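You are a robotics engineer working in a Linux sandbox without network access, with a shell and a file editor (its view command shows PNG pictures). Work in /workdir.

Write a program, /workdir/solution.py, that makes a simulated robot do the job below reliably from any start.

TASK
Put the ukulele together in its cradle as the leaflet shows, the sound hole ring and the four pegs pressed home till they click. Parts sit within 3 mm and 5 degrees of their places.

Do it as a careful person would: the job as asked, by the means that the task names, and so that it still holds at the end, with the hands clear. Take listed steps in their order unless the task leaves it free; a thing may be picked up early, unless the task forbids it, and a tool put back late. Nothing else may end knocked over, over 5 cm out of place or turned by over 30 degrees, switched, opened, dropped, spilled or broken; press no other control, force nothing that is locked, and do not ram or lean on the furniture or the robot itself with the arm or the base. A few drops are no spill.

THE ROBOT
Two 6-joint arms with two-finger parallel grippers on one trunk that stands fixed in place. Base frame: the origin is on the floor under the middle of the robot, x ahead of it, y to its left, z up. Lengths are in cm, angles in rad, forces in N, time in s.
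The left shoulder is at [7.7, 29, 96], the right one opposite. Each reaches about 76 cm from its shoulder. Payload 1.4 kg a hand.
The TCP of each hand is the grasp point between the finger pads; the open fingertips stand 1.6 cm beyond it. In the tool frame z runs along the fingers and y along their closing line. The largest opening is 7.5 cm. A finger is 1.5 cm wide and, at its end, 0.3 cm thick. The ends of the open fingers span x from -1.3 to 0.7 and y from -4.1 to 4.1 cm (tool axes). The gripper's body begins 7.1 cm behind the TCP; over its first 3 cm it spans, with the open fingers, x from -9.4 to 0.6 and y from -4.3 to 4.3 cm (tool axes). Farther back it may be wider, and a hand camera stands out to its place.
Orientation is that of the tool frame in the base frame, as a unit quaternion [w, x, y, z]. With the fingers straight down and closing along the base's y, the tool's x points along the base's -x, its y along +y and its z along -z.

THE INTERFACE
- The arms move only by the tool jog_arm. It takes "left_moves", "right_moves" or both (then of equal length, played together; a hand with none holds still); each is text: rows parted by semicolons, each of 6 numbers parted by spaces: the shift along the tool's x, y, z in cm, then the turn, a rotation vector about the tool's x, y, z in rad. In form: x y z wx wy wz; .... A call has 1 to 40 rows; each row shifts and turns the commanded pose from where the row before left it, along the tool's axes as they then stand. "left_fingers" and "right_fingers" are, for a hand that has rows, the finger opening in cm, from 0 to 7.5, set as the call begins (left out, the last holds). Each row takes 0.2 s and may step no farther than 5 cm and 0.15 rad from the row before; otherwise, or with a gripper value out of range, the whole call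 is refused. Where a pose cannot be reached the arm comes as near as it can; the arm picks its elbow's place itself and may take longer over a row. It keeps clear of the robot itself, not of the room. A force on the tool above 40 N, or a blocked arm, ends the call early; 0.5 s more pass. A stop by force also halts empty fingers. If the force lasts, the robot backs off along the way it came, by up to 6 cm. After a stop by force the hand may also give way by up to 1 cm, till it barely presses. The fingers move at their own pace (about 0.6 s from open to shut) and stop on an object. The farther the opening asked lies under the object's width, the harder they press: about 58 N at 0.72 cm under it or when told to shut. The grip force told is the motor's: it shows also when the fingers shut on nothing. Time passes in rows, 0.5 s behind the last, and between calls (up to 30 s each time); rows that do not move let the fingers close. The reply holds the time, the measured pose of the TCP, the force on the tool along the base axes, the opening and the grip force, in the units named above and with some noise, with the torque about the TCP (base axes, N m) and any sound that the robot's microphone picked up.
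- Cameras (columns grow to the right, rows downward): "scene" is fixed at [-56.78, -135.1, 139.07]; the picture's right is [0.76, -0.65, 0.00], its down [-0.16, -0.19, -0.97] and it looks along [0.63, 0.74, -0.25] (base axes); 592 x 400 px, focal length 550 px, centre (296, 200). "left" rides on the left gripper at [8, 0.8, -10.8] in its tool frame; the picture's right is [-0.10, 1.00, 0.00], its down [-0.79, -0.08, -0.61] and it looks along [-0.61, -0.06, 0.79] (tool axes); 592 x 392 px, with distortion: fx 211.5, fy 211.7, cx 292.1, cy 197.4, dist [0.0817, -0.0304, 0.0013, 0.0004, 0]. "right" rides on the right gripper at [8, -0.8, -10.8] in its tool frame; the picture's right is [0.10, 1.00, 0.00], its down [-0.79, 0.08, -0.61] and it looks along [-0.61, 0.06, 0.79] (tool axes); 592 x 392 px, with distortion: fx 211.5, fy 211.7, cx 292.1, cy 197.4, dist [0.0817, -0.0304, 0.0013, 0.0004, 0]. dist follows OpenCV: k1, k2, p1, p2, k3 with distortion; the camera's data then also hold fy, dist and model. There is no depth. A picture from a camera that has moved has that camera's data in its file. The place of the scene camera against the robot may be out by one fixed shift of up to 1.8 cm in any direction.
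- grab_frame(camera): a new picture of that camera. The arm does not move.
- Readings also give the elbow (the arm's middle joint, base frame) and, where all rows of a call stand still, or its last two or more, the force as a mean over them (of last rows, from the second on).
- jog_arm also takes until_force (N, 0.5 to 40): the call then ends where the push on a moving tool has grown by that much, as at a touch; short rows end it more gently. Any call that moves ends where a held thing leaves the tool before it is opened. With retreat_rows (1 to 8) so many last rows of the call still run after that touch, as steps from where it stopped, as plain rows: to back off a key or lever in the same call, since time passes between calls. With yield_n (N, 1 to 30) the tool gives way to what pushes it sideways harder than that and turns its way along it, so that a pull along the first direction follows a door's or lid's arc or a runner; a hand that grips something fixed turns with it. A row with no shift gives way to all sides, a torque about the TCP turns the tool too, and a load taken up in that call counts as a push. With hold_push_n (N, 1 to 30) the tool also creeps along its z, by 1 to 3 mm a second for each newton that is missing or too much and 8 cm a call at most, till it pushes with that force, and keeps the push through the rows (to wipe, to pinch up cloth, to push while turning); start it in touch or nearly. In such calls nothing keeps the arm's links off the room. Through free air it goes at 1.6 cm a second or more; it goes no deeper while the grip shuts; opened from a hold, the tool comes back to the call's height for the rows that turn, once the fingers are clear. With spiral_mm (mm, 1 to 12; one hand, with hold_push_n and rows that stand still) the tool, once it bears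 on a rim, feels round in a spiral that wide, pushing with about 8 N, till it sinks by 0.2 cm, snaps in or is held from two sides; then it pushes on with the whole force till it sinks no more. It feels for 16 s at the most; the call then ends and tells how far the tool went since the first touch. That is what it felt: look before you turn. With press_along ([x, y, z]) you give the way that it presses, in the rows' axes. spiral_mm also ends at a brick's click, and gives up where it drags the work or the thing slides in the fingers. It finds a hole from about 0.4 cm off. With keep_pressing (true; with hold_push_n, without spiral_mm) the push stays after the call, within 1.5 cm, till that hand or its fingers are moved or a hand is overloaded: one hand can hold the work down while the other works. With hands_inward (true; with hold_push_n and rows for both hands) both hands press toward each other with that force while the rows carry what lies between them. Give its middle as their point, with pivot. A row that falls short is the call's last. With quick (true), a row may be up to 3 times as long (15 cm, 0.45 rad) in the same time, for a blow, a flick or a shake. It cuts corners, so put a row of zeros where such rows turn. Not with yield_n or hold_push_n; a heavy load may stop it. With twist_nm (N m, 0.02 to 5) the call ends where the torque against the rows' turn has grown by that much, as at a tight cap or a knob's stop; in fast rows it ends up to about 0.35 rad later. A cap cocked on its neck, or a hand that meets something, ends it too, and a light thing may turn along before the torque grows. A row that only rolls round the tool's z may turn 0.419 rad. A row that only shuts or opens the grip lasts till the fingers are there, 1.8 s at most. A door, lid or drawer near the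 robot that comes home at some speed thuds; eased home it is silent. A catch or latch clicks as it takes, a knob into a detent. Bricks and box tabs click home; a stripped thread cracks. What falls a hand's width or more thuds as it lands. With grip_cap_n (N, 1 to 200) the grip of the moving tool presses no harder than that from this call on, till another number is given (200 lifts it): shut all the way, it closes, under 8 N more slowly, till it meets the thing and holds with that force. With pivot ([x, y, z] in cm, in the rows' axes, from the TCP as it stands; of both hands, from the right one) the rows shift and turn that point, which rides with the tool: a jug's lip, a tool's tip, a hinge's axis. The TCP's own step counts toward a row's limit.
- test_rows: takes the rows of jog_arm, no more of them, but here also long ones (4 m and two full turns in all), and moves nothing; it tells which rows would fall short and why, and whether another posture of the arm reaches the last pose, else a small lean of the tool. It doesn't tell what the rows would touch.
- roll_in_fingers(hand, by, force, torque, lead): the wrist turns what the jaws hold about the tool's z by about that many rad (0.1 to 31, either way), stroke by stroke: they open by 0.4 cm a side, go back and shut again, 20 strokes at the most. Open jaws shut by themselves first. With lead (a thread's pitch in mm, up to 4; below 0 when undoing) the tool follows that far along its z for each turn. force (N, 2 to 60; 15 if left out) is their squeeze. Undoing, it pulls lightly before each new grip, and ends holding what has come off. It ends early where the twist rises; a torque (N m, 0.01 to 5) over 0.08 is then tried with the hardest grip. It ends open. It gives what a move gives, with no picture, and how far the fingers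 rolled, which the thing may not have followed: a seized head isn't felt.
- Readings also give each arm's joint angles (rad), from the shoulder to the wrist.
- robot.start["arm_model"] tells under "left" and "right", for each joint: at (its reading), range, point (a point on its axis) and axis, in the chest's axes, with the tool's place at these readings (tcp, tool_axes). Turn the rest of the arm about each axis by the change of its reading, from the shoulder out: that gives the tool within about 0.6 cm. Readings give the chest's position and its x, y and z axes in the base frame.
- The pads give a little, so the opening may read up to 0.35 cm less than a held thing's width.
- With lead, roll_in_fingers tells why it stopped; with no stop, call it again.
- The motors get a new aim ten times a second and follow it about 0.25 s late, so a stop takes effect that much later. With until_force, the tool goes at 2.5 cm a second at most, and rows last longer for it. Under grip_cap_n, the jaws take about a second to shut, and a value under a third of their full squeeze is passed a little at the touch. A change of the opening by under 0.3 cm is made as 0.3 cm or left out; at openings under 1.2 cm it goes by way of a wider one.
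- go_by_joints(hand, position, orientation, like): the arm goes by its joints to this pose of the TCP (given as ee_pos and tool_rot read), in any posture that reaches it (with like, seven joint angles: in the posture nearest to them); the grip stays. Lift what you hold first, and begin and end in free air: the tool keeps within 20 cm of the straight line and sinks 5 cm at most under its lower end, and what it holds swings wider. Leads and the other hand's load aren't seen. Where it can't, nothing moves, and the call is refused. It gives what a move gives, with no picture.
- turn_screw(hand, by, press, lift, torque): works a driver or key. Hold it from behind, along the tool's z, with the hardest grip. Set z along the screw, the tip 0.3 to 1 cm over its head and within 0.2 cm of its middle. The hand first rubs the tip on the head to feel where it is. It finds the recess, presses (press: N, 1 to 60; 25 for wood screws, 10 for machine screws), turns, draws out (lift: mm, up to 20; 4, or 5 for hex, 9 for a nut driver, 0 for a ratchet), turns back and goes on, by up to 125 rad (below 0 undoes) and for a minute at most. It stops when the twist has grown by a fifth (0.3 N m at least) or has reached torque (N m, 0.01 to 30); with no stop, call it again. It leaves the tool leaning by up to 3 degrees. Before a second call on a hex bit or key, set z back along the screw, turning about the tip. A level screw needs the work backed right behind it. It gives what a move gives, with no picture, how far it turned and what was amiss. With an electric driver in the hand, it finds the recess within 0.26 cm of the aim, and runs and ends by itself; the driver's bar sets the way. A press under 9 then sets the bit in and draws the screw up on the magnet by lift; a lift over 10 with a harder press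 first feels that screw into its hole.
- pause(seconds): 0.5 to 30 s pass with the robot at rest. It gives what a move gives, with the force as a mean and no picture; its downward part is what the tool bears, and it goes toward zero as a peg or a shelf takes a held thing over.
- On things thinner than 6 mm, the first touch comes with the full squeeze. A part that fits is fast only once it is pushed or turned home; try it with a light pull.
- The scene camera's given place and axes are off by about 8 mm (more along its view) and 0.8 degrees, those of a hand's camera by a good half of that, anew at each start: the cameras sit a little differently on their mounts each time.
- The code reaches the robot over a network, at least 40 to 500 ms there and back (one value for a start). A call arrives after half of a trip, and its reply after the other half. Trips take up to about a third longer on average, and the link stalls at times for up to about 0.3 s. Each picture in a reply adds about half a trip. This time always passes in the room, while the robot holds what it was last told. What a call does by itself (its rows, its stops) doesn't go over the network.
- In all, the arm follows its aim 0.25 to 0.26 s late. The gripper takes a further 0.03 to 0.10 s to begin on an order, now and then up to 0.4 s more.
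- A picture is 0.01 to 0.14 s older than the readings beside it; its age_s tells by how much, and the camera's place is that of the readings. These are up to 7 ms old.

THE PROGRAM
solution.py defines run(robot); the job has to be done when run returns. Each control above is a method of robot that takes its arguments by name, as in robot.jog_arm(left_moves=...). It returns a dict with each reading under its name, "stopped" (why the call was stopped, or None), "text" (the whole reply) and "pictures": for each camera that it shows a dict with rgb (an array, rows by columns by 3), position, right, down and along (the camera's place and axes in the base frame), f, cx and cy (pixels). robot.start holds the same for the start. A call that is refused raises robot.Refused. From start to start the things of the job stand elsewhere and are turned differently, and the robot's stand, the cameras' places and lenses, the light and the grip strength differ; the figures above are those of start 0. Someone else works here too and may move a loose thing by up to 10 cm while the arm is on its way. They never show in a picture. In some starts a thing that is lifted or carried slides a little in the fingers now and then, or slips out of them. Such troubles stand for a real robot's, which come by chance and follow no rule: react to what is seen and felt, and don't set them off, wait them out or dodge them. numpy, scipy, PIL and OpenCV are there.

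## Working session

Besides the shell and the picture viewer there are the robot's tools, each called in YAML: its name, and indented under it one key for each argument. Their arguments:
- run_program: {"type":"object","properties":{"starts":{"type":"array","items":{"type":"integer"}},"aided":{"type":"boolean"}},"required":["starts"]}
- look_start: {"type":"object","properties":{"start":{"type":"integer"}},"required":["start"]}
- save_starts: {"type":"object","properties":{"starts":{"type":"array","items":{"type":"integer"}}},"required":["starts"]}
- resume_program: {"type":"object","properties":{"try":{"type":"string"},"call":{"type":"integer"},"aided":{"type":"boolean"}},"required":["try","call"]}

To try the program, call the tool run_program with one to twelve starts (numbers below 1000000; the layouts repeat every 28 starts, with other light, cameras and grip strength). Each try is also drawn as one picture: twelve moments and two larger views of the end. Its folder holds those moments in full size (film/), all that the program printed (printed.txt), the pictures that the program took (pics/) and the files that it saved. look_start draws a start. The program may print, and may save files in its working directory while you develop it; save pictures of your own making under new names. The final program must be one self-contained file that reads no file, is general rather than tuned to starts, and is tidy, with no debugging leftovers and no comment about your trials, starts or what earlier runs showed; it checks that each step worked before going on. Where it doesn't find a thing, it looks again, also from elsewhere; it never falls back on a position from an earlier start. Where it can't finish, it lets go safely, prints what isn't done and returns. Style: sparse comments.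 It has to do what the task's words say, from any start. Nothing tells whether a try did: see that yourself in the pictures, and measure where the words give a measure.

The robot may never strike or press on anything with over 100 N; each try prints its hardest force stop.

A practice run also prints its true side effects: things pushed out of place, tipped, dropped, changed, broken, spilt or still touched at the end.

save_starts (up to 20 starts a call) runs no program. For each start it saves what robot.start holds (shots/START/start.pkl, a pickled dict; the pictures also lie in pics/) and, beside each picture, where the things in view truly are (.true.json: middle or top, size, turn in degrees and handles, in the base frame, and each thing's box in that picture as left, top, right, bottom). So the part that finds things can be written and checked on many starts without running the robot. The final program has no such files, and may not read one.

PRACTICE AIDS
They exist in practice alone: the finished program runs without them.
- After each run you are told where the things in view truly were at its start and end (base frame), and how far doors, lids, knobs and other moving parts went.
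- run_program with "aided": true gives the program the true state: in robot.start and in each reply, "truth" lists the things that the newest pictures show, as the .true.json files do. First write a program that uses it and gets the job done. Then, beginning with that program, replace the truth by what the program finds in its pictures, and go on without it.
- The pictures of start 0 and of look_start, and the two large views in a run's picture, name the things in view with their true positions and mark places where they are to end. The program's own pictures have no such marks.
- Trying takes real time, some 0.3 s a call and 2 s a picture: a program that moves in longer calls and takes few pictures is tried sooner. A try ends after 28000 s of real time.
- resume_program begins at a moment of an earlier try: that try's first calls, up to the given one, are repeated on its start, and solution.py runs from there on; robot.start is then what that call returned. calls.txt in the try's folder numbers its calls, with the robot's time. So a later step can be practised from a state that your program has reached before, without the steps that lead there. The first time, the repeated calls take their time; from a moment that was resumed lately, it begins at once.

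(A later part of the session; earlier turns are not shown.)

```bash
cd /workdir/dev; cat src/f_parts.py src/g_space.py
```

```text
# ---------------------------------------------------------------- the kit

PADS = np.array([0, 0, 1.2])
HALF_TURNS = [pose(turn=rot(np.pi * axis)) for axis in (0 * Z, Z, X, Y)]
RESTING = {kind: [rot(angle * DEG * X) for angle in dict(neck=[5], nut=[0, 90], saddle=[0, 90]).get(kind, [0])] for kind in SHAPES}
# A peg lies on its rest, or its button has slid off to one side.
PEG_LIES = [np.eye(4)] + [turned_about(-1.2 * X, rot(side * 8 * DEG * Z) @ rot(-6 * DEG * Y) @ rot(side * 72 * DEG * X)) for side in (-1, 1)]
HOLDERS = dict(neck=[pose((-16.5, -17.95, NECK_DEPTH))], fretboard=[pose((-18, 19.41, .8))], nut=[pose((-3.5, 20.5, .75))],
               saddle=[pose((4, 20.5, .75))], peg=[pose((x, -44.4, 1.6), rot(np.pi / 2 * Z)) @ T for T in PEG_LIES for x in PEG_RESTS])
NUT_TILT = 8 * DEG * X
FIRM = dict(peg=(.04, .35), nut=(.08, 2.5))  # how little these slide in the fingers from picture to picture
SYMMETRIES = dict(ring=[pose(turn=rot(a * DEG * Z)) for a in range(0, 360, 15)], peg=HALF_TURNS[::2], nut=HALF_TURNS[:2], saddle=HALF_TURNS[:2])


class Part(Thing):
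    def __init__(self, kind):
        super().__init__(kind, SHAPES[kind])
        self.found, self.flat, self.handled, self.seat = False, False, False, None
        self.last_seen, self.not_at, self.tried = None, [], []
        self.middle = (self.shape.low + self.shape.high) / 2

    def doubt(self, shift, turn, upright=True):
        """Covariance of the pose from deviations about the part's middle, in the axes it is given in or its own."""
        R = self.T[:3, :3].T if upright else np.eye(3)
        A = np.block([[R, np.cross(np.eye(3), self.middle) @ R], [np.zeros((3, 3)), R]])
        return A @ spread(shift, turn) @ A.T

    def loosen(self, shift, turn):
        """Allows for a move; a part that lies flat can only slide."""
        freedom = .08 if self.flat else 1
        self.cov = self.cov + self.doubt((shift, shift, shift * freedom), (turn * freedom, turn * freedom, turn))

    def slide(self, shift, turn):
        """Covariance of the pose of a part that may have slid between the pads."""
        R = self.T[:3, :3].T
        A = np.block([[R, R @ np.cross(np.eye(3), PADS - self.T[:3, 3])], [np.zeros((3, 3)), R]])
        return A @ spread((shift, .03, shift), (.6, turn, .6)) @ A.T

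    def expect(self, watched):
        """Allows for what the part may have done since the last picture."""
        if self.riding:
            self.cov = self.slide(*FIRM[self.name]) if self.name in FIRM else self.cov + self.slide(.1, 4)
        elif self.name == 'body':
            self.move_to(step(.7 * gap(np.eye(4), self.T) * (1, 1, 0, 0, 0, 1)))
            self.cov = spread((.1, .1, .01), (.03, .1, 1)) if watched else spread((.05, .05, .01), (.03, .05, .2))
        elif self.seat:
            yaw = np.clip(gap(self.seat.T, self.T)[5], -3 * DEG, 3 * DEG)
            self.move_to(self.seat.T @ pose(turn=rot(yaw * Z)))
            self.cov = spread((.04, .08, .03), (.2, .6, 2) if watched else (.15, .5, .3))
        else:
            self.loosen(*((.1, 1.) if watched else (.02, .2)))

    @property
    def points(self):
        return apply(self.T, self.shape.points)

    @property
    def place(self):
        return apply(self.T, self.middle)

    def floor(self):
        """The height of the board or the table, if all of the part is over one of them."""
        over = (abs(self.points[:, :2] - (-6.5, -14)) < (16, 40)).all(1)
        return 0 if over.all() else None if over.any() else TABLE_Z


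# How far a part may seem off its place, along the seat's axes and in degrees: to be home, and to be on its way there.
HOME = dict(fretboard=(.4, .45, .22, 3), nut=(.16, .3, .2, 10), bridge=(.35, .35, .22, 4), saddle=(.35, .3, .2, 8))
STARTED = dict(neck=(1, .6, 3, 9), fretboard=(.25, .3, .42, 3), nut=(1.6, .25, .4, 12), ring=(.3, .3, .75, 7),
               bridge=(.25, .25, .42, 5), saddle=(.25, .2, .4, 8), peg=(4.5, .8, .8, 20))


class Seat:
    """Where a part belongs on its carrier. It goes in along `way` and engages `entry` cm before it is home.
    `probes` are the points of the part that have to meet. `felt` tells that it was felt or heard to go home."""

    def __init__(self, kind, carrier, T, entry, probes, way=-Z):
        self.kind, self.carrier, self.local, self.entry = kind, carrier, T, entry
        self.probes, self.local_way = np.array(probes, float), way
        self.part, self.felt, self.presses = None, False, 0

    @property
    def T(self):
        return self.carrier.T @ self.local

    @property
    def way(self):
        return self.T[:3, :3] @ self.local_way

    def turn_of(self, T):
        """Of the ways round that the part may sit, the nearest to a pose."""
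        return min(SYMMETRIES.get(self.kind, [np.eye(4)]), key=lambda turn: norm(gap(self.T @ turn, T)[3:]))

    def misfit(self, part):
        """How far a part's middle is off its place along the seat's axes, and by how many degrees it is turned."""
        angles = gap(self.T @ self.turn_of(part.T), part.T)[3:] * (1, 1, self.kind != 'ring')
        return np.r_[apply(inv(self.T), part.place) - part.middle, norm(angles) / DEG]

    def holds(self, part, limits=STARTED):
        return (abs(self.misfit(part)) < limits[self.kind]).all()

    def hanging(self, peg):
        """The pose of a peg that sits in this hole as deep as it seems to, drooping a little."""
        left = -self.misfit(peg)[0]
        return self.T @ turned_about(-3.8 * X, rot(-2 * DEG * Y)) @ pose(-left * X) @ self.turn_of(peg.T)


def seats_of(body, neck, bridge):
    """In the leaflet's order."""
    seats = [Seat('neck', body, pose((0, -12, TOP)), NECK_DEPTH, [(0, 0, -NECK_DEPTH), (0, 1.5, -NECK_DEPTH)]),
             Seat('fretboard', neck, pose(), .52, [(0, y, 0) for y in NECK_PINS]),
             Seat('nut', neck, pose((0, np.mean(GROOVE), -.32)), .84, [(-1.8, 0, 0), (1.8, 0, 0)]),
             Seat('ring', body, pose((0, SOUND_HOLE_Y, TOP)), .78, [(0, 0, -.78)]),
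             Seat('bridge', body, pose((0, BRIDGE_PIN[1], TOP)), .52, [(-BRIDGE_PIN[0], 0, 0), (BRIDGE_PIN[0], 0, 0)]),
             Seat('saddle', bridge, pose((0, -.51, .3)), .5, [(-2.2, 0, 0), (2.2, 0, 0)])]
    for k in (0, 2, 1, 3):
        T = pose((0, PEG_HOLES[k], PEG_HOLE_Z)) @ HALF_TURNS[k % 2] @ pose((4.38 - HEAD_HALF) * X)
        seats.append(Seat('peg', neck, T, 4.38, [(0, 0, 0)], X))
    return seats


class Grasps:
    """Poses of the tool in a part's axes, with the part's width between the pads, a cost, the part's axis that
    points up, and whether the grasp serves to fit the part. The hand may approach askew, with a wider span:
    the closing fingers then turn a light part in line."""

    def __init__(self, kind):
        self.rows = []
        getattr(self, kind)()
        self.T, self.approach, self.width, self.span, self.cost, self.up, self.final = map(np.array, zip(*self.rows))

    def add(self, centre, closing, width, height, bite, cost=0., tilts=(0,), tilt_cost=0., up=Z, final=True, watch=None,
            skew=np.eye(4), spare=0.):
        """Grasps across a section of the part; the fingers end `bite` below its top, lean about
        their closing line and may be tilted about the part's length. The camera should stand toward `watch`."""
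        pad = np.array([(x, 0, z) for z in np.linspace(-1, 1.5, 26) for x in np.linspace(-.6 - .86 * (1.5 - z), .6, 15)])
        for y, tilt, lean in itertools.product((closing, -closing), sorted({s * t for t in tilts for s in (-1, 1)}), np.arange(-60, 61, 7.5)):
            B = np.array([np.cross(up, y), y, -up]).T @ rot(tilt * DEG * X)
            c, s, turned = np.cos(tilt * DEG), abs(np.sin(tilt * DEG)), pad @ rot(lean * DEG * Y).T
            depth = turned[:, 2] - turned[:, 2].max() + bite
            shift = (-turned[(depth > 0) & (depth < height), 0].mean(), 0, (width * s - height * c) / 2 + bite - turned[:, 2].max())
            T = pose(centre + B @ shift, B @ rot(lean * DEG * Y))
            unseen = 0 if watch is None else max(9 - (apply(T, (8, 0, -10.8)) - centre) @ watch, 0)
            across, total = width * c + height * s, cost + tilt_cost * abs(tilt) + (lean / 55) ** 2 + .2 * unseen
            self.rows.append((T, skew @ T, across, across + spare, total, up, final))

    def neck(self):
        for y in (-2, -3, -4.5, -6, -9, -12):
            self.add((0, y, -.35), X, 4.4 + .044 * y, .7, 1.2, .25 * abs(y + 2), (0, 7), .12, watch=Y)

    def fretboard(self):
        for y in (-2.5, -5, -7.5, -10, -12.5):
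            self.add((0, y, .26), X, 4.38 + .046 * y, .52, .38, .1 * abs(y + 7.5), (0, 7), .08)

    def strip(self, length, thickness, bite):
        middle = itertools.product([0], (0, 15, -15, 30, -30), (0, 12, -12, 24, -24, 36, -36))
        ends = itertools.product((length / 3, -length / 3), (0, 15, -15), (24, -24, 36, -36))
        for x, yaw, tilt in (*middle, *ends):
            self.add((x, 0, .55), Y, thickness, 1.1, bite, .08 * abs(yaw) + .06 * abs(tilt), final=not x,
                     skew=turned_about((x, 0, .75), rot(yaw * DEG * Z) @ rot(tilt * DEG * X)), spare=.025 * abs(yaw) + .006 * abs(tilt))
        self.add((0, 0, .55), X, length, 1.1, .6, 1., final=length > 4)
        for up, flip in itertools.product((Y, -Y), (0, np.pi)):
            for yaw in (0, 8, -8):
                self.add((0, 0, .92), X, length, thickness, thickness - .02, 1. + .15 * abs(yaw), up=up, final=False,
                         skew=turned_about(.55 * Z, rot((flip + yaw * DEG) * Y)), spare=.02 * abs(yaw))
        for up, yaw in itertools.product((Y, -Y), (0, 15, -15, 30, -30)):
            self.add((0, 0, .55), Z, 1.1, thickness, thickness - .02, 1. + .08 * abs(yaw), up=up, final=False,
                     skew=turned_about(.55 * Z, rot(yaw * DEG * Y)), spare=.025 * abs(yaw))

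    def nut(self):
        self.strip(3.6, .51, .27)

    def saddle(self):
        self.strip(4.4, .3, .42)

    def ring(self):
        for a in range(0, 180, 15):
            self.add((0, 0, .16), rot(a * DEG * Z)[0], 5.6, .32, .6)

    def bridge(self):
        self.add((0, 0, .4), Y, 2.18, .8, .62)
        self.add((0, 0, .4), X, 6.8, .8, .62, 2.)
        for x in (-1.6, 1.6):
            self.add((x, 0, .4), Y, 2.18, .8, .62, .6)

    def peg(self):
        self.add((-6.3, 0, 0), Y, 1.9, .64, .62)
        self.add((-3.1, 0, 0), Y, .65, .65, .62, 3., (0, 12, 24, 36), .02, final=False)
        for up in (Y, -Y):
            self.add((-6.3, 0, 0), Z, .63, 1.9, .55, 1., (0, 12), up=up, final=False)


GRASPS = {kind: Grasps(kind) for kind in SHAPES if kind != 'body'}
# ---------------------------------------------------------------- room to move

CELL, CORNER, GRID = .1, np.array([-45, -80]), (800, 1350)
MARGINS, TRUNK = (.1, .2, .4, .8), (16, 24)
# The leaflet, and the leads that lie on either side of the board: x, y and height.
KEEP_OUT = ((15.5, 19, -34, 9, 4), (19, 30, -34, 9, 25), (-1.2, 30, 29.7, 55, .4), (-1.2, 30, -80, -57.6, .4))


def cells(points):
    i, j = np.moveaxis(((points[..., :2] - CORNER) / CELL).astype(int), -1, 0)
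    return np.clip(i, 0, GRID[0] - 1), np.clip(j, 0, GRID[1] - 1)


def stamp(heights, shape, T):
    corners = apply(T, shape.points)
    (i0, i1), (j0, j1) = cells(np.array([corners.min(0) - .3, corners.max(0) + .5]))
    plan = np.stack(np.meshgrid(np.arange(i0, i1), np.arange(j0, j1), indexing='ij'), -1)
    eye = corners.mean(0) + 300 * Z
    rays = np.c_[(plan.reshape(-1, 2) + .5) * CELL + CORNER - eye[:2], np.full(plan.size // 2, -300.)]
    depth = shape.cast(apply(inv(T), eye), rays @ T[:3, :3])[0].reshape(plan.shape[:2])
    heights[i0:i1, j0:j1] = np.maximum(heights[i0:i1, j0:j1], eye[2] - 300 * depth)


def fill(heights, outline, z):
    cv2.fillConvexPoly(heights, np.int32((outline - CORNER) / CELL)[:, ::-1].copy(), float(z))


def fixed_heights():
    heights = np.full(GRID, TABLE_Z, np.float32)
    fill(heights, rectangle(-22.5, 9.5, -54, 26), 0)
    for name, shape in [*FIXTURES.items(), ('body', SHAPES['body'])]:
        if name not in ('table', 'board'):
            stamp(heights, shape, np.eye(4))
    return heights


def hand_points():
    """Points on the fingertips and on the rest of the hand; the fourth number is the side that they open to."""
    def finger(levels):
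        for z, side in itertools.product(levels, (-1, 1)):
            back, thick = (np.interp(z, (-5.5, -1.13, 1.49), values) for values in ((-6.25, -2.84, -.58), (2.56, .73, .26)))
            yield from ((x, side * y, z, side) for x in np.linspace(back, .62, 3 if z > -2 else 4) for y in (0, thick))

    carriers = [(x, side * 3.3, z, side) for x in (-9, -6, -3, .9) for z in (-6, -9) for side in (-1, 1)]
    palm = [(x, y, z, 0) for x in (-9.4, -4, .9) for y in (-4.7, -1.6, 1.6, 4.7) for z in (-7, -10)]
    camera = [(x, y, z, 0) for x, z in ((4, -11), (7, -10), (9, -9.8), (10.4, -11.4), (10, -13)) for y in (-2, 0, 2)]
    return np.array(list(finger((1.49, .9, .1)))), np.array([*finger((-1.13, -2.5, -4, -5.5)), *carriers, *palm, *camera])


FIXED_HEIGHTS = fixed_heights()
TIPS, HULL = hand_points()


class Space:
    """The heights of all that is in the way, widened by several margins."""

    def __init__(self, placed, table):
        self.heights = FIXED_HEIGHTS.copy()
        for *sides, z in KEEP_OUT:
            fill(self.heights, apply(table, level(rectangle(*sides), 0))[:, :2], z)
        for shape, T in placed:
            stamp(self.heights, shape, T)
        widened = lambda r: cv2.dilate(self.heights, np.ones((2 * round(r / CELL) + 1,) * 2, np.uint8))
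        self.fine = [widened(r) - .04 for r in MARGINS]
        self.coarse = [widened(3 * r) + 1.5 * r for r in MARGINS]

    @staticmethod
    def clear(maps, points):
        """How many of the margins each set of points keeps."""
        where = cells(points)
        return sum((points[..., 2] > m[where]).all(-1) for m in maps)

    def room(self, arm, T, opening, load=np.zeros((0, 3))):
        place = lambda p: p @ np.swapaxes(T[:, :3, :3], 1, 2) + T[:, None, :3, 3]
        opened = lambda p: place(p[:, :3] + np.multiply.outer(opening * np.ones(len(T)) / 2, np.outer(p[:, 3], Y)))
        wrist = place(-TOOL[None])
        ahead = unit((wrist - shoulder(arm.side) - arm.errors[:3]) * (1, 1, 0))
        ahead = unit(np.cross(np.cross(T[:, None, :3, 2], ahead), T[:, None, :3, 2]))
        motors = [wrist + reach * ahead + 4 * d for reach in (0, 6) for d in (-Z, X, -X, Y, -Y)]
        hull = np.concatenate([opened(HULL), *motors], 1)
        at_trunk = (abs(hull[..., :2] - arm.errors[:2]) < TRUNK).all(-1).any(-1)
        return np.minimum(self.clear(self.fine, np.concatenate([opened(TIPS), place(load)], 1)), self.clear(self.coarse, hull)) * ~at_trunk


# ---------------------------------------------------------------- planning

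GAP, HOVER = .6, 5.5
FINGERTIPS, TIP = np.array([(0, 0, 1.2)]), np.array([.6, 0, 1.49])
# Fixtures by which a hand can hold the board: the fingertips' place, the width, a cost.
HANDLES = dict(left=[((x, 20.5, .25), 1.6, cost) for x, cost in ((-4.6, .1), (-3.5, 0), (-2.4, .1), (2.8, .3), (4, .3))] + [((-18, 19.5, .2), 1., .8)],
               right=[((x, -27, z), 2.09, .2 * abs(x)) for x in (-1.5, 0, 1.5) for z in (1.8, 2.6)] + [((-16.5, -33, 1.), 2.04, 0)] +
                     [((x + .5, -45.62, .25), .84, -1.5) for x in PEG_RESTS[:2]])
HAND_LINES = (20, -27)
CRAMPED = np.array([np.inf, 2.2, 1, .3, 0])
Route = collections.namedtuple('Route', 'cost arm grasp target')


def opening_for(width, gap=GAP):
    return np.minimum(width + 2 * gap, 7.5)


def strain(arm, poses, checks=()):
    """Cost of holding each of many stacks of tool poses; infinite out of reach or in collision."""
    slack = np.min([leeway(arm.joints(T)) for T in poses], 0)
    cost = np.where(slack > .02, 14 * np.maximum(.35 - slack, 0) ** 2, np.inf)
    for space, T, opening in checks:
        able = np.isfinite(cost)
        cost[able] += CRAMPED[space.room(arm, T[able], np.broadcast_to(opening, cost.shape)[able])] / len(checks)
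    return cost


def strain_lying(arm, grasps, chosen, T, space=None, taking=True):
    """Cost of the chosen grasps on a part that lies at T (one pose or many)."""
    tool = T[..., None, :, :] @ (grasps.approach if taking else grasps.T)[chosen]
    checks = [(space, backed(tool, d), opening_for(grasps.span[chosen])) for d in ((0, 1.2) if space else ())]
    return strain(arm, [tool, backed(tool, HOVER), moved(tool, 2.5 * Z)], checks)


def strain_seated(arm, seat, space):
    """For each grasp, the least cost of fitting the part with it, and the part's turn in the seat for that."""
    grasps, turns = GRASPS[seat.kind], np.array(SYMMETRIES.get(seat.kind, [np.eye(4)]))
    tool = (seat.T @ turns)[:, None] @ grasps.T
    ends = [moved(tool, -d * seat.way) for d in (dict(ring=.6, peg=.9).get(seat.kind, .28), seat.entry + 1)]
    opening = opening_for(grasps.width, .35)
    leant = (seat.T @ pose(turn=rot(NUT_TILT * (seat.kind == 'nut'))) @ turns)[:, None] @ grasps.T
    cost = strain(arm, [tool, leant, ends[1], backed(ends[0], 3)], [(space, T, opening) for T in ends])
    cost[:, ~grasps.final] = np.inf
    return cost.min(0), turns[cost.argmin(0)]


def free_spots(part, space, turn):
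    """Poses in which the part can be put down on the board, and what it costs that they are cramped."""
    points = (part.shape.points - part.middle) @ turn.T
    height = -points[:, 2].min()
    spots = np.array([pose((x, y, height), rot(a * DEG * Z) @ turn) @ pose(-part.middle)
                      for x in np.arange(-19, -8, 2) for y in np.arange(-40, 23, 3) for a in range(0, 360, 30)])
    points = part.shape.points[::1 + len(points) // 150] @ np.swapaxes(spots[:, :3, :3], 1, 2) + spots[:, None, :3, 3]
    on_board = (abs(points[..., :2] - (-13.75, -14)) < (7.75, 39)).all((1, 2))
    room = space.clear(space.coarse, points + 1.25 * Z) * (space.clear(space.fine, points + .1 * Z) == 4) * on_board
    return spots[room > 0], CRAMPED[room[room > 0]] / 2


def lies_on_side(part):
    return part.name in ('nut', 'saddle') and abs(part.T[2, 2]) < .6


def plan(arms, part, seat, space, later=None):
    """The best next move of a part: into its seat, or to a spot on the board from which that is easier.

    With `later`, the arms as they will stand to the board when the part is fitted, it is always to a spot.
    """
    grasps = GRASPS[part.name]
    on_floor = part.points[:, 2].min() < .3
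    usable = (grasps.up @ part.T[2, :3] > .6) & (on_floor | (part.T[2, 2] < .97) | (grasps.span == grasps.width))
    if part.name == 'nut' and not on_floor:
        usable &= grasps.width < 3  # by its ends it would take the fretboard along
    upright = np.flatnonzero(usable)
    take, fit, routes = {}, {}, [Route(np.inf, None, None, None)]
    for arm, fitter in zip(arms, later or arms):
        tried = sum(1.2 * (norm(grasps.approach - grasps.approach[k]).sum(1) < 1.2) for other, k in part.tried if other is arm)
        take[arm] = np.full(len(grasps.T), np.inf)
        take[arm][upright] = (grasps.cost + tried)[upright] + strain_lying(arm, grasps, upright, part.T, space)
        cost, turns = strain_seated(fitter, seat, space)
        k = (take[arm] + cost).argmin()
        routes += [] if later else [Route(take[arm][k] + cost[k], arm, k, (seat, turns[k]))]
        fit[fitter] = cost + grasps.cost + np.where(grasps.up[:, 2] > .6, 0, np.inf)
    best = min(routes, key=lambda route: route.cost)
    if best.cost < 3.5 or seat.holds(part) and (np.isfinite(best.cost) or part.name == 'peg'):
        return best

    def leg(costs, spots, space=None):
        table = np.full((len(spots), len(arms), len(grasps.T)), np.inf)
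        for k, (arm, cost) in enumerate(costs.items()):
            chosen = np.argsort(cost)[:60]
            table[:, k, chosen] = cost[chosen] + strain_lying(arm, grasps, chosen, spots, space, False)
        return table.reshape(len(spots), len(arms) * len(grasps.T))

    ways = [(RESTING[part.name][0], fit)]
    if lies_on_side(part):
        raising = (grasps.up @ part.T[2, :3] > .6) & (grasps.T[:, 2, 2] < -.75) & (grasps.width > 3) & (grasps.span == grasps.width)
        ways.append((rot(np.sign(part.T[2, 1]) * np.pi / 2 * X), dict.fromkeys(arms, np.where(raising, 8, np.inf))))
    for turn, onward in ways:
        spots, extra = free_spots(part, space, turn)
        extra = extra + 2.5 + .004 * norm(part.place - spots[:, :3, :3] @ part.middle - spots[:, :3, 3])
        first = np.argsort(extra + leg(take, spots).min(1) + leg(onward, spots).min(1).clip(0, 20))[:80]
        put, total = leg(take, spots[first], space), extra[first] + leg(onward, spots[first], space).min(1).clip(0, 20)
        for spot, costs, rest in zip(spots[first], put, total):
            k, grasp = divmod(costs.argmin(), len(grasps.T))
            routes.append(Route(costs.min() + rest, arms[k], grasp, spot))
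    return min(routes, key=lambda route: route.cost)


def vice(side, lean, aside, span, free=0.):
    """The tool's pose, in the axes of a peg's seat, with one fingertip on the shaft inside the slot and the other
    a little lower, beyond the button. `span` is the distance from the slot's wall to the button's end."""
    R = rot(-np.arcsin(.6 / span) * Y) @ np.array([side * Y, side * X, -Z]).T @ rot(lean * DEG * Y)
    return pose((BUTTON_TO_SLOT - 7.3 + free) * X + R @ (aside, -side * (span / 2 + free), -1.84), R)


def plan_haul(arm, shifts, space):
    """The best hold on the board for sliding it along x by two shifts: its cost, shift, pose and width."""
    shift_at = np.poly1d(np.polyfit(HAND_LINES, shifts, 1))
    options = [(shift_at(place[1]), pose(place - R @ TIP, R), width, cost) for place, width, cost in HANDLES[arm.name]
               for R in (leaning(0, lean * DEG) for lean in range(10, 50, 5))]
    shifts, poses, widths, costs = map(np.array, zip(*options))
    ends = np.array([moved(T, shift * X) for T, shift in zip(poses, shifts)])
    costs = costs - 6 * poses[:, 2, 2] + strain(arm, [backed(T, d) for T in (poses, ends) for d in (0, 3)],
                                                [(space, T, opening_for(widths)) for T in (poses, backed(poses, 1.2))])
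    return [values[costs.argmin()] for values in (costs, shifts, poses, widths)]
```

```bash
cd /workdir/dev; cat src/h_scene.py
```

```text
# ---------------------------------------------------------------- the scene

PARK = ((22, 42, 99), 30, 0)
THIN = ('nut', 'saddle', 'peg')
SEARCHED = ((4, 21), (-10, 22), (-15, -5), (-13, -24), (11, 13), (-5, -46), (3, -25), (12, 0), (-24, 5), (2, -48), (-24, -30), (0, 0))


def poses_of(bodies):
    return {body: (body.T, body.cov) for body in bodies}


def restore(poses):
    for body, (T, cov) in poses.items():
        body.move_to(T)
        body.cov = cov


class Scene:
    """What is known of the kit, and the moves that serve to see it."""

    def __init__(self, robot):
        self.robot, self.arms = robot, [Arm(robot, name) for name in SIDES]
        self.arms[0].partner, self.arms[1].partner = self.arms[::-1]
        self.body = Part('body')
        self.body.found = True
        self.fixtures = [Thing(name, shape, mute=name in ('table', 'rails')) for name, shape in FIXTURES.items()] + [self.body]
        self.parts = [Part(kind) for kind in ('neck', 'fretboard', 'ring', 'bridge', 'peg', 'peg', 'peg', 'peg', 'nut', 'saddle')]
        self.table, self.neck = self.named('table'), self.named('neck')
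        self.views, self.random = [], np.random.default_rng(0)

    def named(self, name):
        return next(thing for thing in self.fixtures + self.parts if thing.name == name)

    def standing(self):
        return [part for part in self.parts if part.found and not part.riding]

    def things(self, arm):
        return self.fixtures + self.standing() + ([arm.held] if arm.held else []) + hand_things(arm.opening)

    def space(self, without=None):
        return Space([(part.shape, part.T) for part in self.standing() if part is not without], self.table.T)

    def picture(self, arm):
        view = View(self.robot.grab_frame(camera=arm.name)['pictures'][arm.name], arm.T, arm.mount)
        view.cov, view.opening = arm.doubt()[1] + spread(.1, .2), arm.opening
        dump(self, arm, view) #DEV
        return view

    def station(self, arm, place, heading, lean):
        """Goes to a pose given in the base frame, well above the table."""
        arm.swing(backward(arm.side, pose(np.multiply(place, (1, arm.side, 1)), leaning(heading * arm.side * DEG, lean * DEG))), 7.5)

    def locate(self, arm):
        """Finds the camera's place on the hand and the board's place before the arm."""
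        for place, lean in (((40, 25, 97), 16), ((36, 18, 102), 10), ((42, 32, 104), 8), ((34, 26, 96), 24)):
            self.station(arm, place, 0, lean)
            view, hand = self.picture(arm), hand_things(arm.opening)
            start, cov = view.T, view.cov
            fingers, mounts, view.mount = hand_things(arm.opening, False), [], np.eye(4)
            for x, z in itertools.product((-.4, .4), (-1.3, 0, 1.3)):
                view.T, view.cov = arm.mount @ pose((0, x, z)), spread(.5, .25)
                mounts.append((agreement(view.fit(fingers, [view], (16, 10, 6, 3, 2)), fingers)[0], view.T))
            share, view.mount = max(mounts, key=lambda mount: mount[0])
            log('mount', share, gap(arm.mount, view.mount)) #DEV
            for seed in range(3 * (share > .75)):
                view.T, view.cov = start, cov
                align_by_colour(view, hand, seed)
                view.cov = spread(1.5, 3)
                view.fit(self.fixtures + hand, [view], (16, 10))
                view.cov = spread(1., 2)
                if agreement(view.fit(self.fixtures + hand, [view], (10, 6, 3)), self.fixtures)[0] > .6:
                    arm.mount = view.mount
                    arm.learn(view.T, view.cov)
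                    arm.mismatches = 0
                    self.views.append(view)
                    log('located', arm.name, arm.errors[:3], arm.errors[3:9] / DEG) #DEV
                    return
        raise Trouble('the board was not found')

    def park(self, arm):
        T = arm.pose_at(backward(arm.side, pose(np.multiply(PARK[0], (1, arm.side, 1)), leaning(PARK[1] * arm.side * DEG, 0))))
        if norm(gap(arm.T, T)[:3]) > 3:
            self.travel(arm, T, alone=False)

    def raised(self, arm, T, height):
        """Joint angles for a pose above T, drawn toward the shoulder as far as the reach demands."""
        inward = unit((shoulder(arm.side) + arm.errors[:3] - T[:3, 3]) * (1, 1, 0))
        options = arm.joints(np.array([moved(T, height * (Z + share * inward)) for share in (0, .15, .3, .6, -.3, -.6)]))
        return options[np.argmax(np.minimum(leeway(options), .1))]

    def travel(self, arm, T, opening=None, alone=True):
        """Takes the hand to a pose, over whatever lies between; to be alone, it sends the other one aside."""
        if alone:
            self.park(arm.partner)
        space, goal = self.space(), arm.joints(T)
        load = apply(arm.held.T, arm.held.shape.points) if arm.held else np.zeros((0, 3))
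        width, best = max(arm.opening, opening or 0), None
        for up, down in sorted(itertools.product((0, 3, 6, 10, 15), repeat=2), key=sum):
            stops = [self.raised(arm, arm.T, up), self.raised(arm, T, down)]
            poses = np.array([arm.pose_at(q) for q in np.linspace(*stops, 4 + int(abs(stops[1] - stops[0]).max() / .06))])
            room = space.room(arm, moved(poses, -1.2 * Z), width, load).min()
            if leeway(stops[1]) > -.05 and (leeway(stops[0]) > -.05 or not up) and (best is None or room > best[0]):
                best = room, up, down, stops
                if room == len(MARGINS):
                    break
        if best is None or best[0] < 1:
            raise Trouble('there is no free way for the %s hand' % arm.name)
        _, up, down, stops = best
        log('travel', arm.name, best[:3], T[:3, 3]) #DEV
        if up:
            arm.line(arm.pose_at(stops[0]), 2.5)
        arm.swing(stops[1] if down else goal, opening)
        if down:
            arm.line(T, 2.)

    def match(self, view, things, free):
        """Fits a view and the free parts; where that is poor, again with a wider reach or with the neck swung in its joint."""
        only = self.fixtures + [thing for part in free for thing in part.group()]
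        before, swinging, best = poses_of([view, *free]), self.neck.seat and self.neck in free, (-1,)
        for reaches, swing in [((12, 6, 3, 2), 0), ((24, 16, 10, 6, 3, 2), 0)] + [((12, 6, 3, 2), a) for a in (-1.2, 1.2, -2.4, 2.4) if swinging]:
            restore(before)
            self.neck.move_to(self.neck.T @ pose(turn=rot(swing * DEG * Z)))
            view.cov = view.cov * (reaches[0] / 12) ** 3
            result = view.fit(things, [view, *free], reaches, only)
            share, count = agreement(result, {*self.fixtures, *(part for part in free if not part.riding and result[part][0] > .5)})
            share = (share * count + .6 * 8) / (count + 8)  # a picture of the bare table neither agrees nor disagrees
            score = min(share, result[self.neck][0] if swinging and result[self.neck][1] > 40 else 1)
            if score > best[0] + .04:
                best = score, share, result, poses_of(before)
            if score > .55:
                break
        restore(best[3])
        return best[1:3]

    def look(self, arm, *focus):
        """Takes a picture and corrects the arm's pose and the near parts' by it; the parts in focus have to show."""
        view, things = self.picture(arm), self.things(arm)
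        riders = [rider for part in [self.body, *self.parts] for rider in part.riders]
        free = [part for part in [self.body, *self.parts] if part in things and part not in riders and
                (part in focus or part.riding or view.range_of(part) < 30)]
        for part in free:
            part.expect(part in focus)
        before = poses_of([view, *free])
        share, result = self.match(view, things, free)
        log('look', arm.name, share, gap(before[view][0], view.T) * (1, 1, 1, 57, 57, 57), *['%s %.2f %d' % (p.name, *result[p]) for p in free]) #DEV
        if share < .45:
            restore(before)
            snap(view, things) #DEV
            arm.mismatches += 1
            raise Trouble('a picture does not match the scene')
        arm.mismatches = 0
        arm.learn(view.T, view.cov)
        self.views = self.views[-5:] + [view]
        if arm.held: log('  held', gap(before[arm.held][0], arm.held.T) * (1, 1, 1, 57, 57, 57), apply(arm.T @ arm.held.T, arm.held.middle), np.arcsin((arm.T @ arm.held.T)[2, :2]) / DEG, truth(arm.held)) #DEV
        for part in free:
            if part is not self.body and not part.seat and result[part][0] < (.35 if part.riding and part.name == 'nut' else .7) and result[part][1] > 12:
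                self.refit(view, things, part, result[part][0], *before[part])
        snap(view, things) #DEV
        for part in focus:
            if not part.found:
                raise Trouble('the %s is not where it was' % part.name)
        return view

    def refit(self, view, things, part, share, T, cov):
        """Tries wider for a part that fits badly, and gives it up if it is clearly gone."""
        best = share, part.T, part.cov
        for k in range(8):
            part.move_to(T)
            part.cov = cov
            if part.riding:
                part.cov = cov + part.slide(.4, 16)
            else:
                part.loosen(.4, 6 if part.name not in ('neck', 'fretboard') else 2)
            if k:
                part.move_to(T @ step(self.random.multivariate_normal(np.zeros(6), part.cov)))
            share = view.fit(things, [part], (10, 6, 3, 2), part.group())[part][0]
            if share > best[0] + .08:
                best = share, part.T, part.cov
        share, T, part.cov = best
        part.move_to(T)
        there, shown = presence(view, things, part)
        log('  refit', part.name, share, there, shown) #DEV
        if shown > .3 and (share < .35 or share < .55 and there < .4):
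            self.lose(part)

    def lose(self, part):
        part.last_seen = next((apply(arm.T, part.place) for arm in self.arms if arm.held is part), part.place)
        part.found, self.views = False, self.views[-1:]

    def face(self, part, view):
        """Turns a part that looks much alike from both sides round, if the picture speaks for that."""
        things, T, options = self.fixtures + self.standing() + hand_things(view.opening), part.T, []
        for turn in HALF_TURNS[:2]:
            part.T, part.cov = T @ turn, part.doubt(.1, 1)
            share = view.fit(things, [part], (3, 2), [part])[part][0]
            options.append((share + min(presence(view, things, part)[0], 1), part.T))
        log('  face', options[0][0], options[1][0]) #DEV
        part.T = options[int(options[1][0] > options[0][0] + .08)][1]

    def guesses(self, part, view, known):
        """Poses that a missing part may have, with the height of what it would lie on: first its holders, then by colour."""
        yield [(T, None) for T in HOLDERS.get(part.name, []) if all(norm(T[:3, 3] - other.T[:3, 3]) > 1 for other in self.standing())]
        heights = self.space().heights
        for floors in [(0, TABLE_Z)] + [(TOP, TOP + .56)] * (part.handled and part.name != 'neck'):
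            evidence, found = unexplained(view, known, part.name in THIN and floors[0] == 0), []
            for floor, turn in itertools.product(floors, RESTING[part.name]):
                allowed = lambda plan: ~kept_out(plan, self.table.T) & ((floor <= 0) | (abs(heights[cells(plan)] - floor) < .35))
                found += [(T, floor) for T in candidates(view, evidence, part.shape, turn, floor, allowed, 4)]
            yield found

    def spot(self, part, view):
        """The best pose that one picture offers for a missing part: its score, the pose, its covariance and flatness."""
        known, best = self.fixtures + self.standing() + hand_things(view.opening), (0,)
        for guesses in self.guesses(part, view, known):
            for part.T, floor in guesses:
                level = part.floor()
                if floor in (0, TABLE_Z) and level not in (floor, None):
                    continue
                part.flat, part.cov = floor is None or level == floor and part.name not in ('neck', 'peg'), part.doubt(.03, .3)
                part.loosen(*((.1, 1) if floor is None else (.6, 3 if part.name in ('neck', 'fretboard') else 9)))
                share, count = view.fit(known + [part], [part], (4, 2) if floor is None else (10, 6, 3, 2), [part], 2)[part]
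                there, shown = presence(view, known + [part], part)
                score = share * min(there / .75, 1) * min(shown / .6, 1) * min(count / 25, 1) * min(42 / view.range_of(part), 1) ** .5
                if kept_out(part.place[:2], self.table.T, 1.3 * (part.name in THIN)) or part.name == 'saddle' and floor is None and there < .7:
                    score = 0
                if score > best[0] and not any(norm(part.place - place) < 1.5 for place in part.not_at):
                    best = score, part.T, part.cov, part.flat
            if best[0] > .75:
                break
        return best

    def viewpoint(self, point, nearest, along):
        """An arm and a pose from which its camera has a free and near view of a point, from above or along a direction."""
        space, options = self.space(), []
        for arm in self.arms:
            heading = np.arctan2(*(point - shoulder(arm.side) - arm.errors[:3])[1::-1])
            draws = self.random.uniform((-.6, -.15, .15, nearest), (.6, .9, .62, 44), (400, 4))
            turns = np.array([leaning(heading + a, lean) for a, lean, _, _ in draws])
            rays = (turns @ rot(-draws[:, 2:3] * Y))[..., 2]
            poses = np.array([pose(point - d * ray - R @ arm.mount[:3, 3], R) for R, ray, d in zip(turns, rays, draws[:, 3])])
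            sight = point - rays[:, None] * np.arange(1.5, 16, .5)[:, None]
            able = (leeway(arm.joints(poses)) > .1) & (space.room(arm, moved(poses, -2.5 * Z), 7.5) == len(MARGINS))
            cost = draws[:, 3] + rays @ (14 * Z if along is None else -45 * along) + 30 * (sight[..., 2] < space.heights[cells(sight)]).any(1) + 5 * abs(draws[:, 0])
            cost += 6 * (norm(arm.T[:3, 3] - poses[:, :3, 3]) > 30) + 12 * (norm(arm.T[:3, 3] - poses[:, :3, 3]) < 5)
            options += [(c, arm, T) for c, T in zip(cost[able], poses[able])]
        if not options:
            raise Trouble('a place cannot be looked at')
        return min(options, key=lambda option: option[0])[1:]

    def look_at(self, point, *focus, nearest=19, along=None):
        arm, T = self.viewpoint(np.array(point, float), nearest, along)
        self.travel(arm, T, 7.5)
        return self.look(arm, *focus)

    def glance(self, point):
        try:
            return [self.look_at(point)]
        except Trouble:
            if any(arm.mismatches > 1 for arm in self.arms):
                raise
            return []

    def find(self, part, looks=40):
        """Seeks a part in the latest pictures, then in new ones from all over the board.

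        A weak find, and a thin part outside its holder, count only if a second picture shows the same.
        """
        places = [np.r_[place, 0] if place[0] < 10 else apply(self.table.T, (*place, 0)) for place in SEARCHED]
        homes = [apply(T, part.middle) for T in HOLDERS.get(part.name, [])]
        if part.last_seen is not None:
            places = sorted(places + [part.last_seen], key=lambda place: norm(place - part.last_seen))
        part.not_at, suspect, views = part.not_at[-2:], None, self.views
        for k in range(looks):
            score, *found = max([(0,)] + [self.spot(part, view) for view in views], key=lambda result: result[0])
            middle = apply(found[0], part.middle) if score > .45 else None
            log('find', part.name, score, middle) #DEV
            again = suspect is not None and middle is not None and norm(middle - suspect) < 1.5
            plain = part.name not in THIN or middle is not None and any(norm(middle - home) < .5 for home in homes)
            if score > .6 and again or score > .72 and plain:
                part.found, (part.T, part.cov, part.flat) = True, found
                return True
            if suspect is not None:
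                part.not_at.append(suspect)
            if k % 14 == 13:
                part.not_at = []
            suspect = None if again else middle
            if suspect is None:
                places.append(places.pop(0))
            views = self.glance(places[-1] if suspect is None else suspect)
        return False


SNAPS = [0] #DEV
DUMPS = [] #DEV
def dump(job, arm, view): #DEV
    DUMPS.append(dict(arm=arm.name, snap=SNAPS[0] + 1, T=view.T, cov=view.cov, mount=view.mount, opening=view.opening, table=job.table.T, parts=[(p.T, p.cov, p.found, p.riding, p.flat, p.seat and job.seats.index(p.seat)) for p in job.parts + [job.body]], truth=TRUTH.get('now'))) #DEV
def snap(view, things): #DEV
    import sys; sys.path.insert(0, '/workdir/dev'); import viz #DEV
    SNAPS[0] += 1; cv2.imwrite('o%03d.jpg' % SNAPS[0], viz.overlay(None, view, things, 2, spacing=3)); log('  snap', SNAPS[0]) #DEV
```

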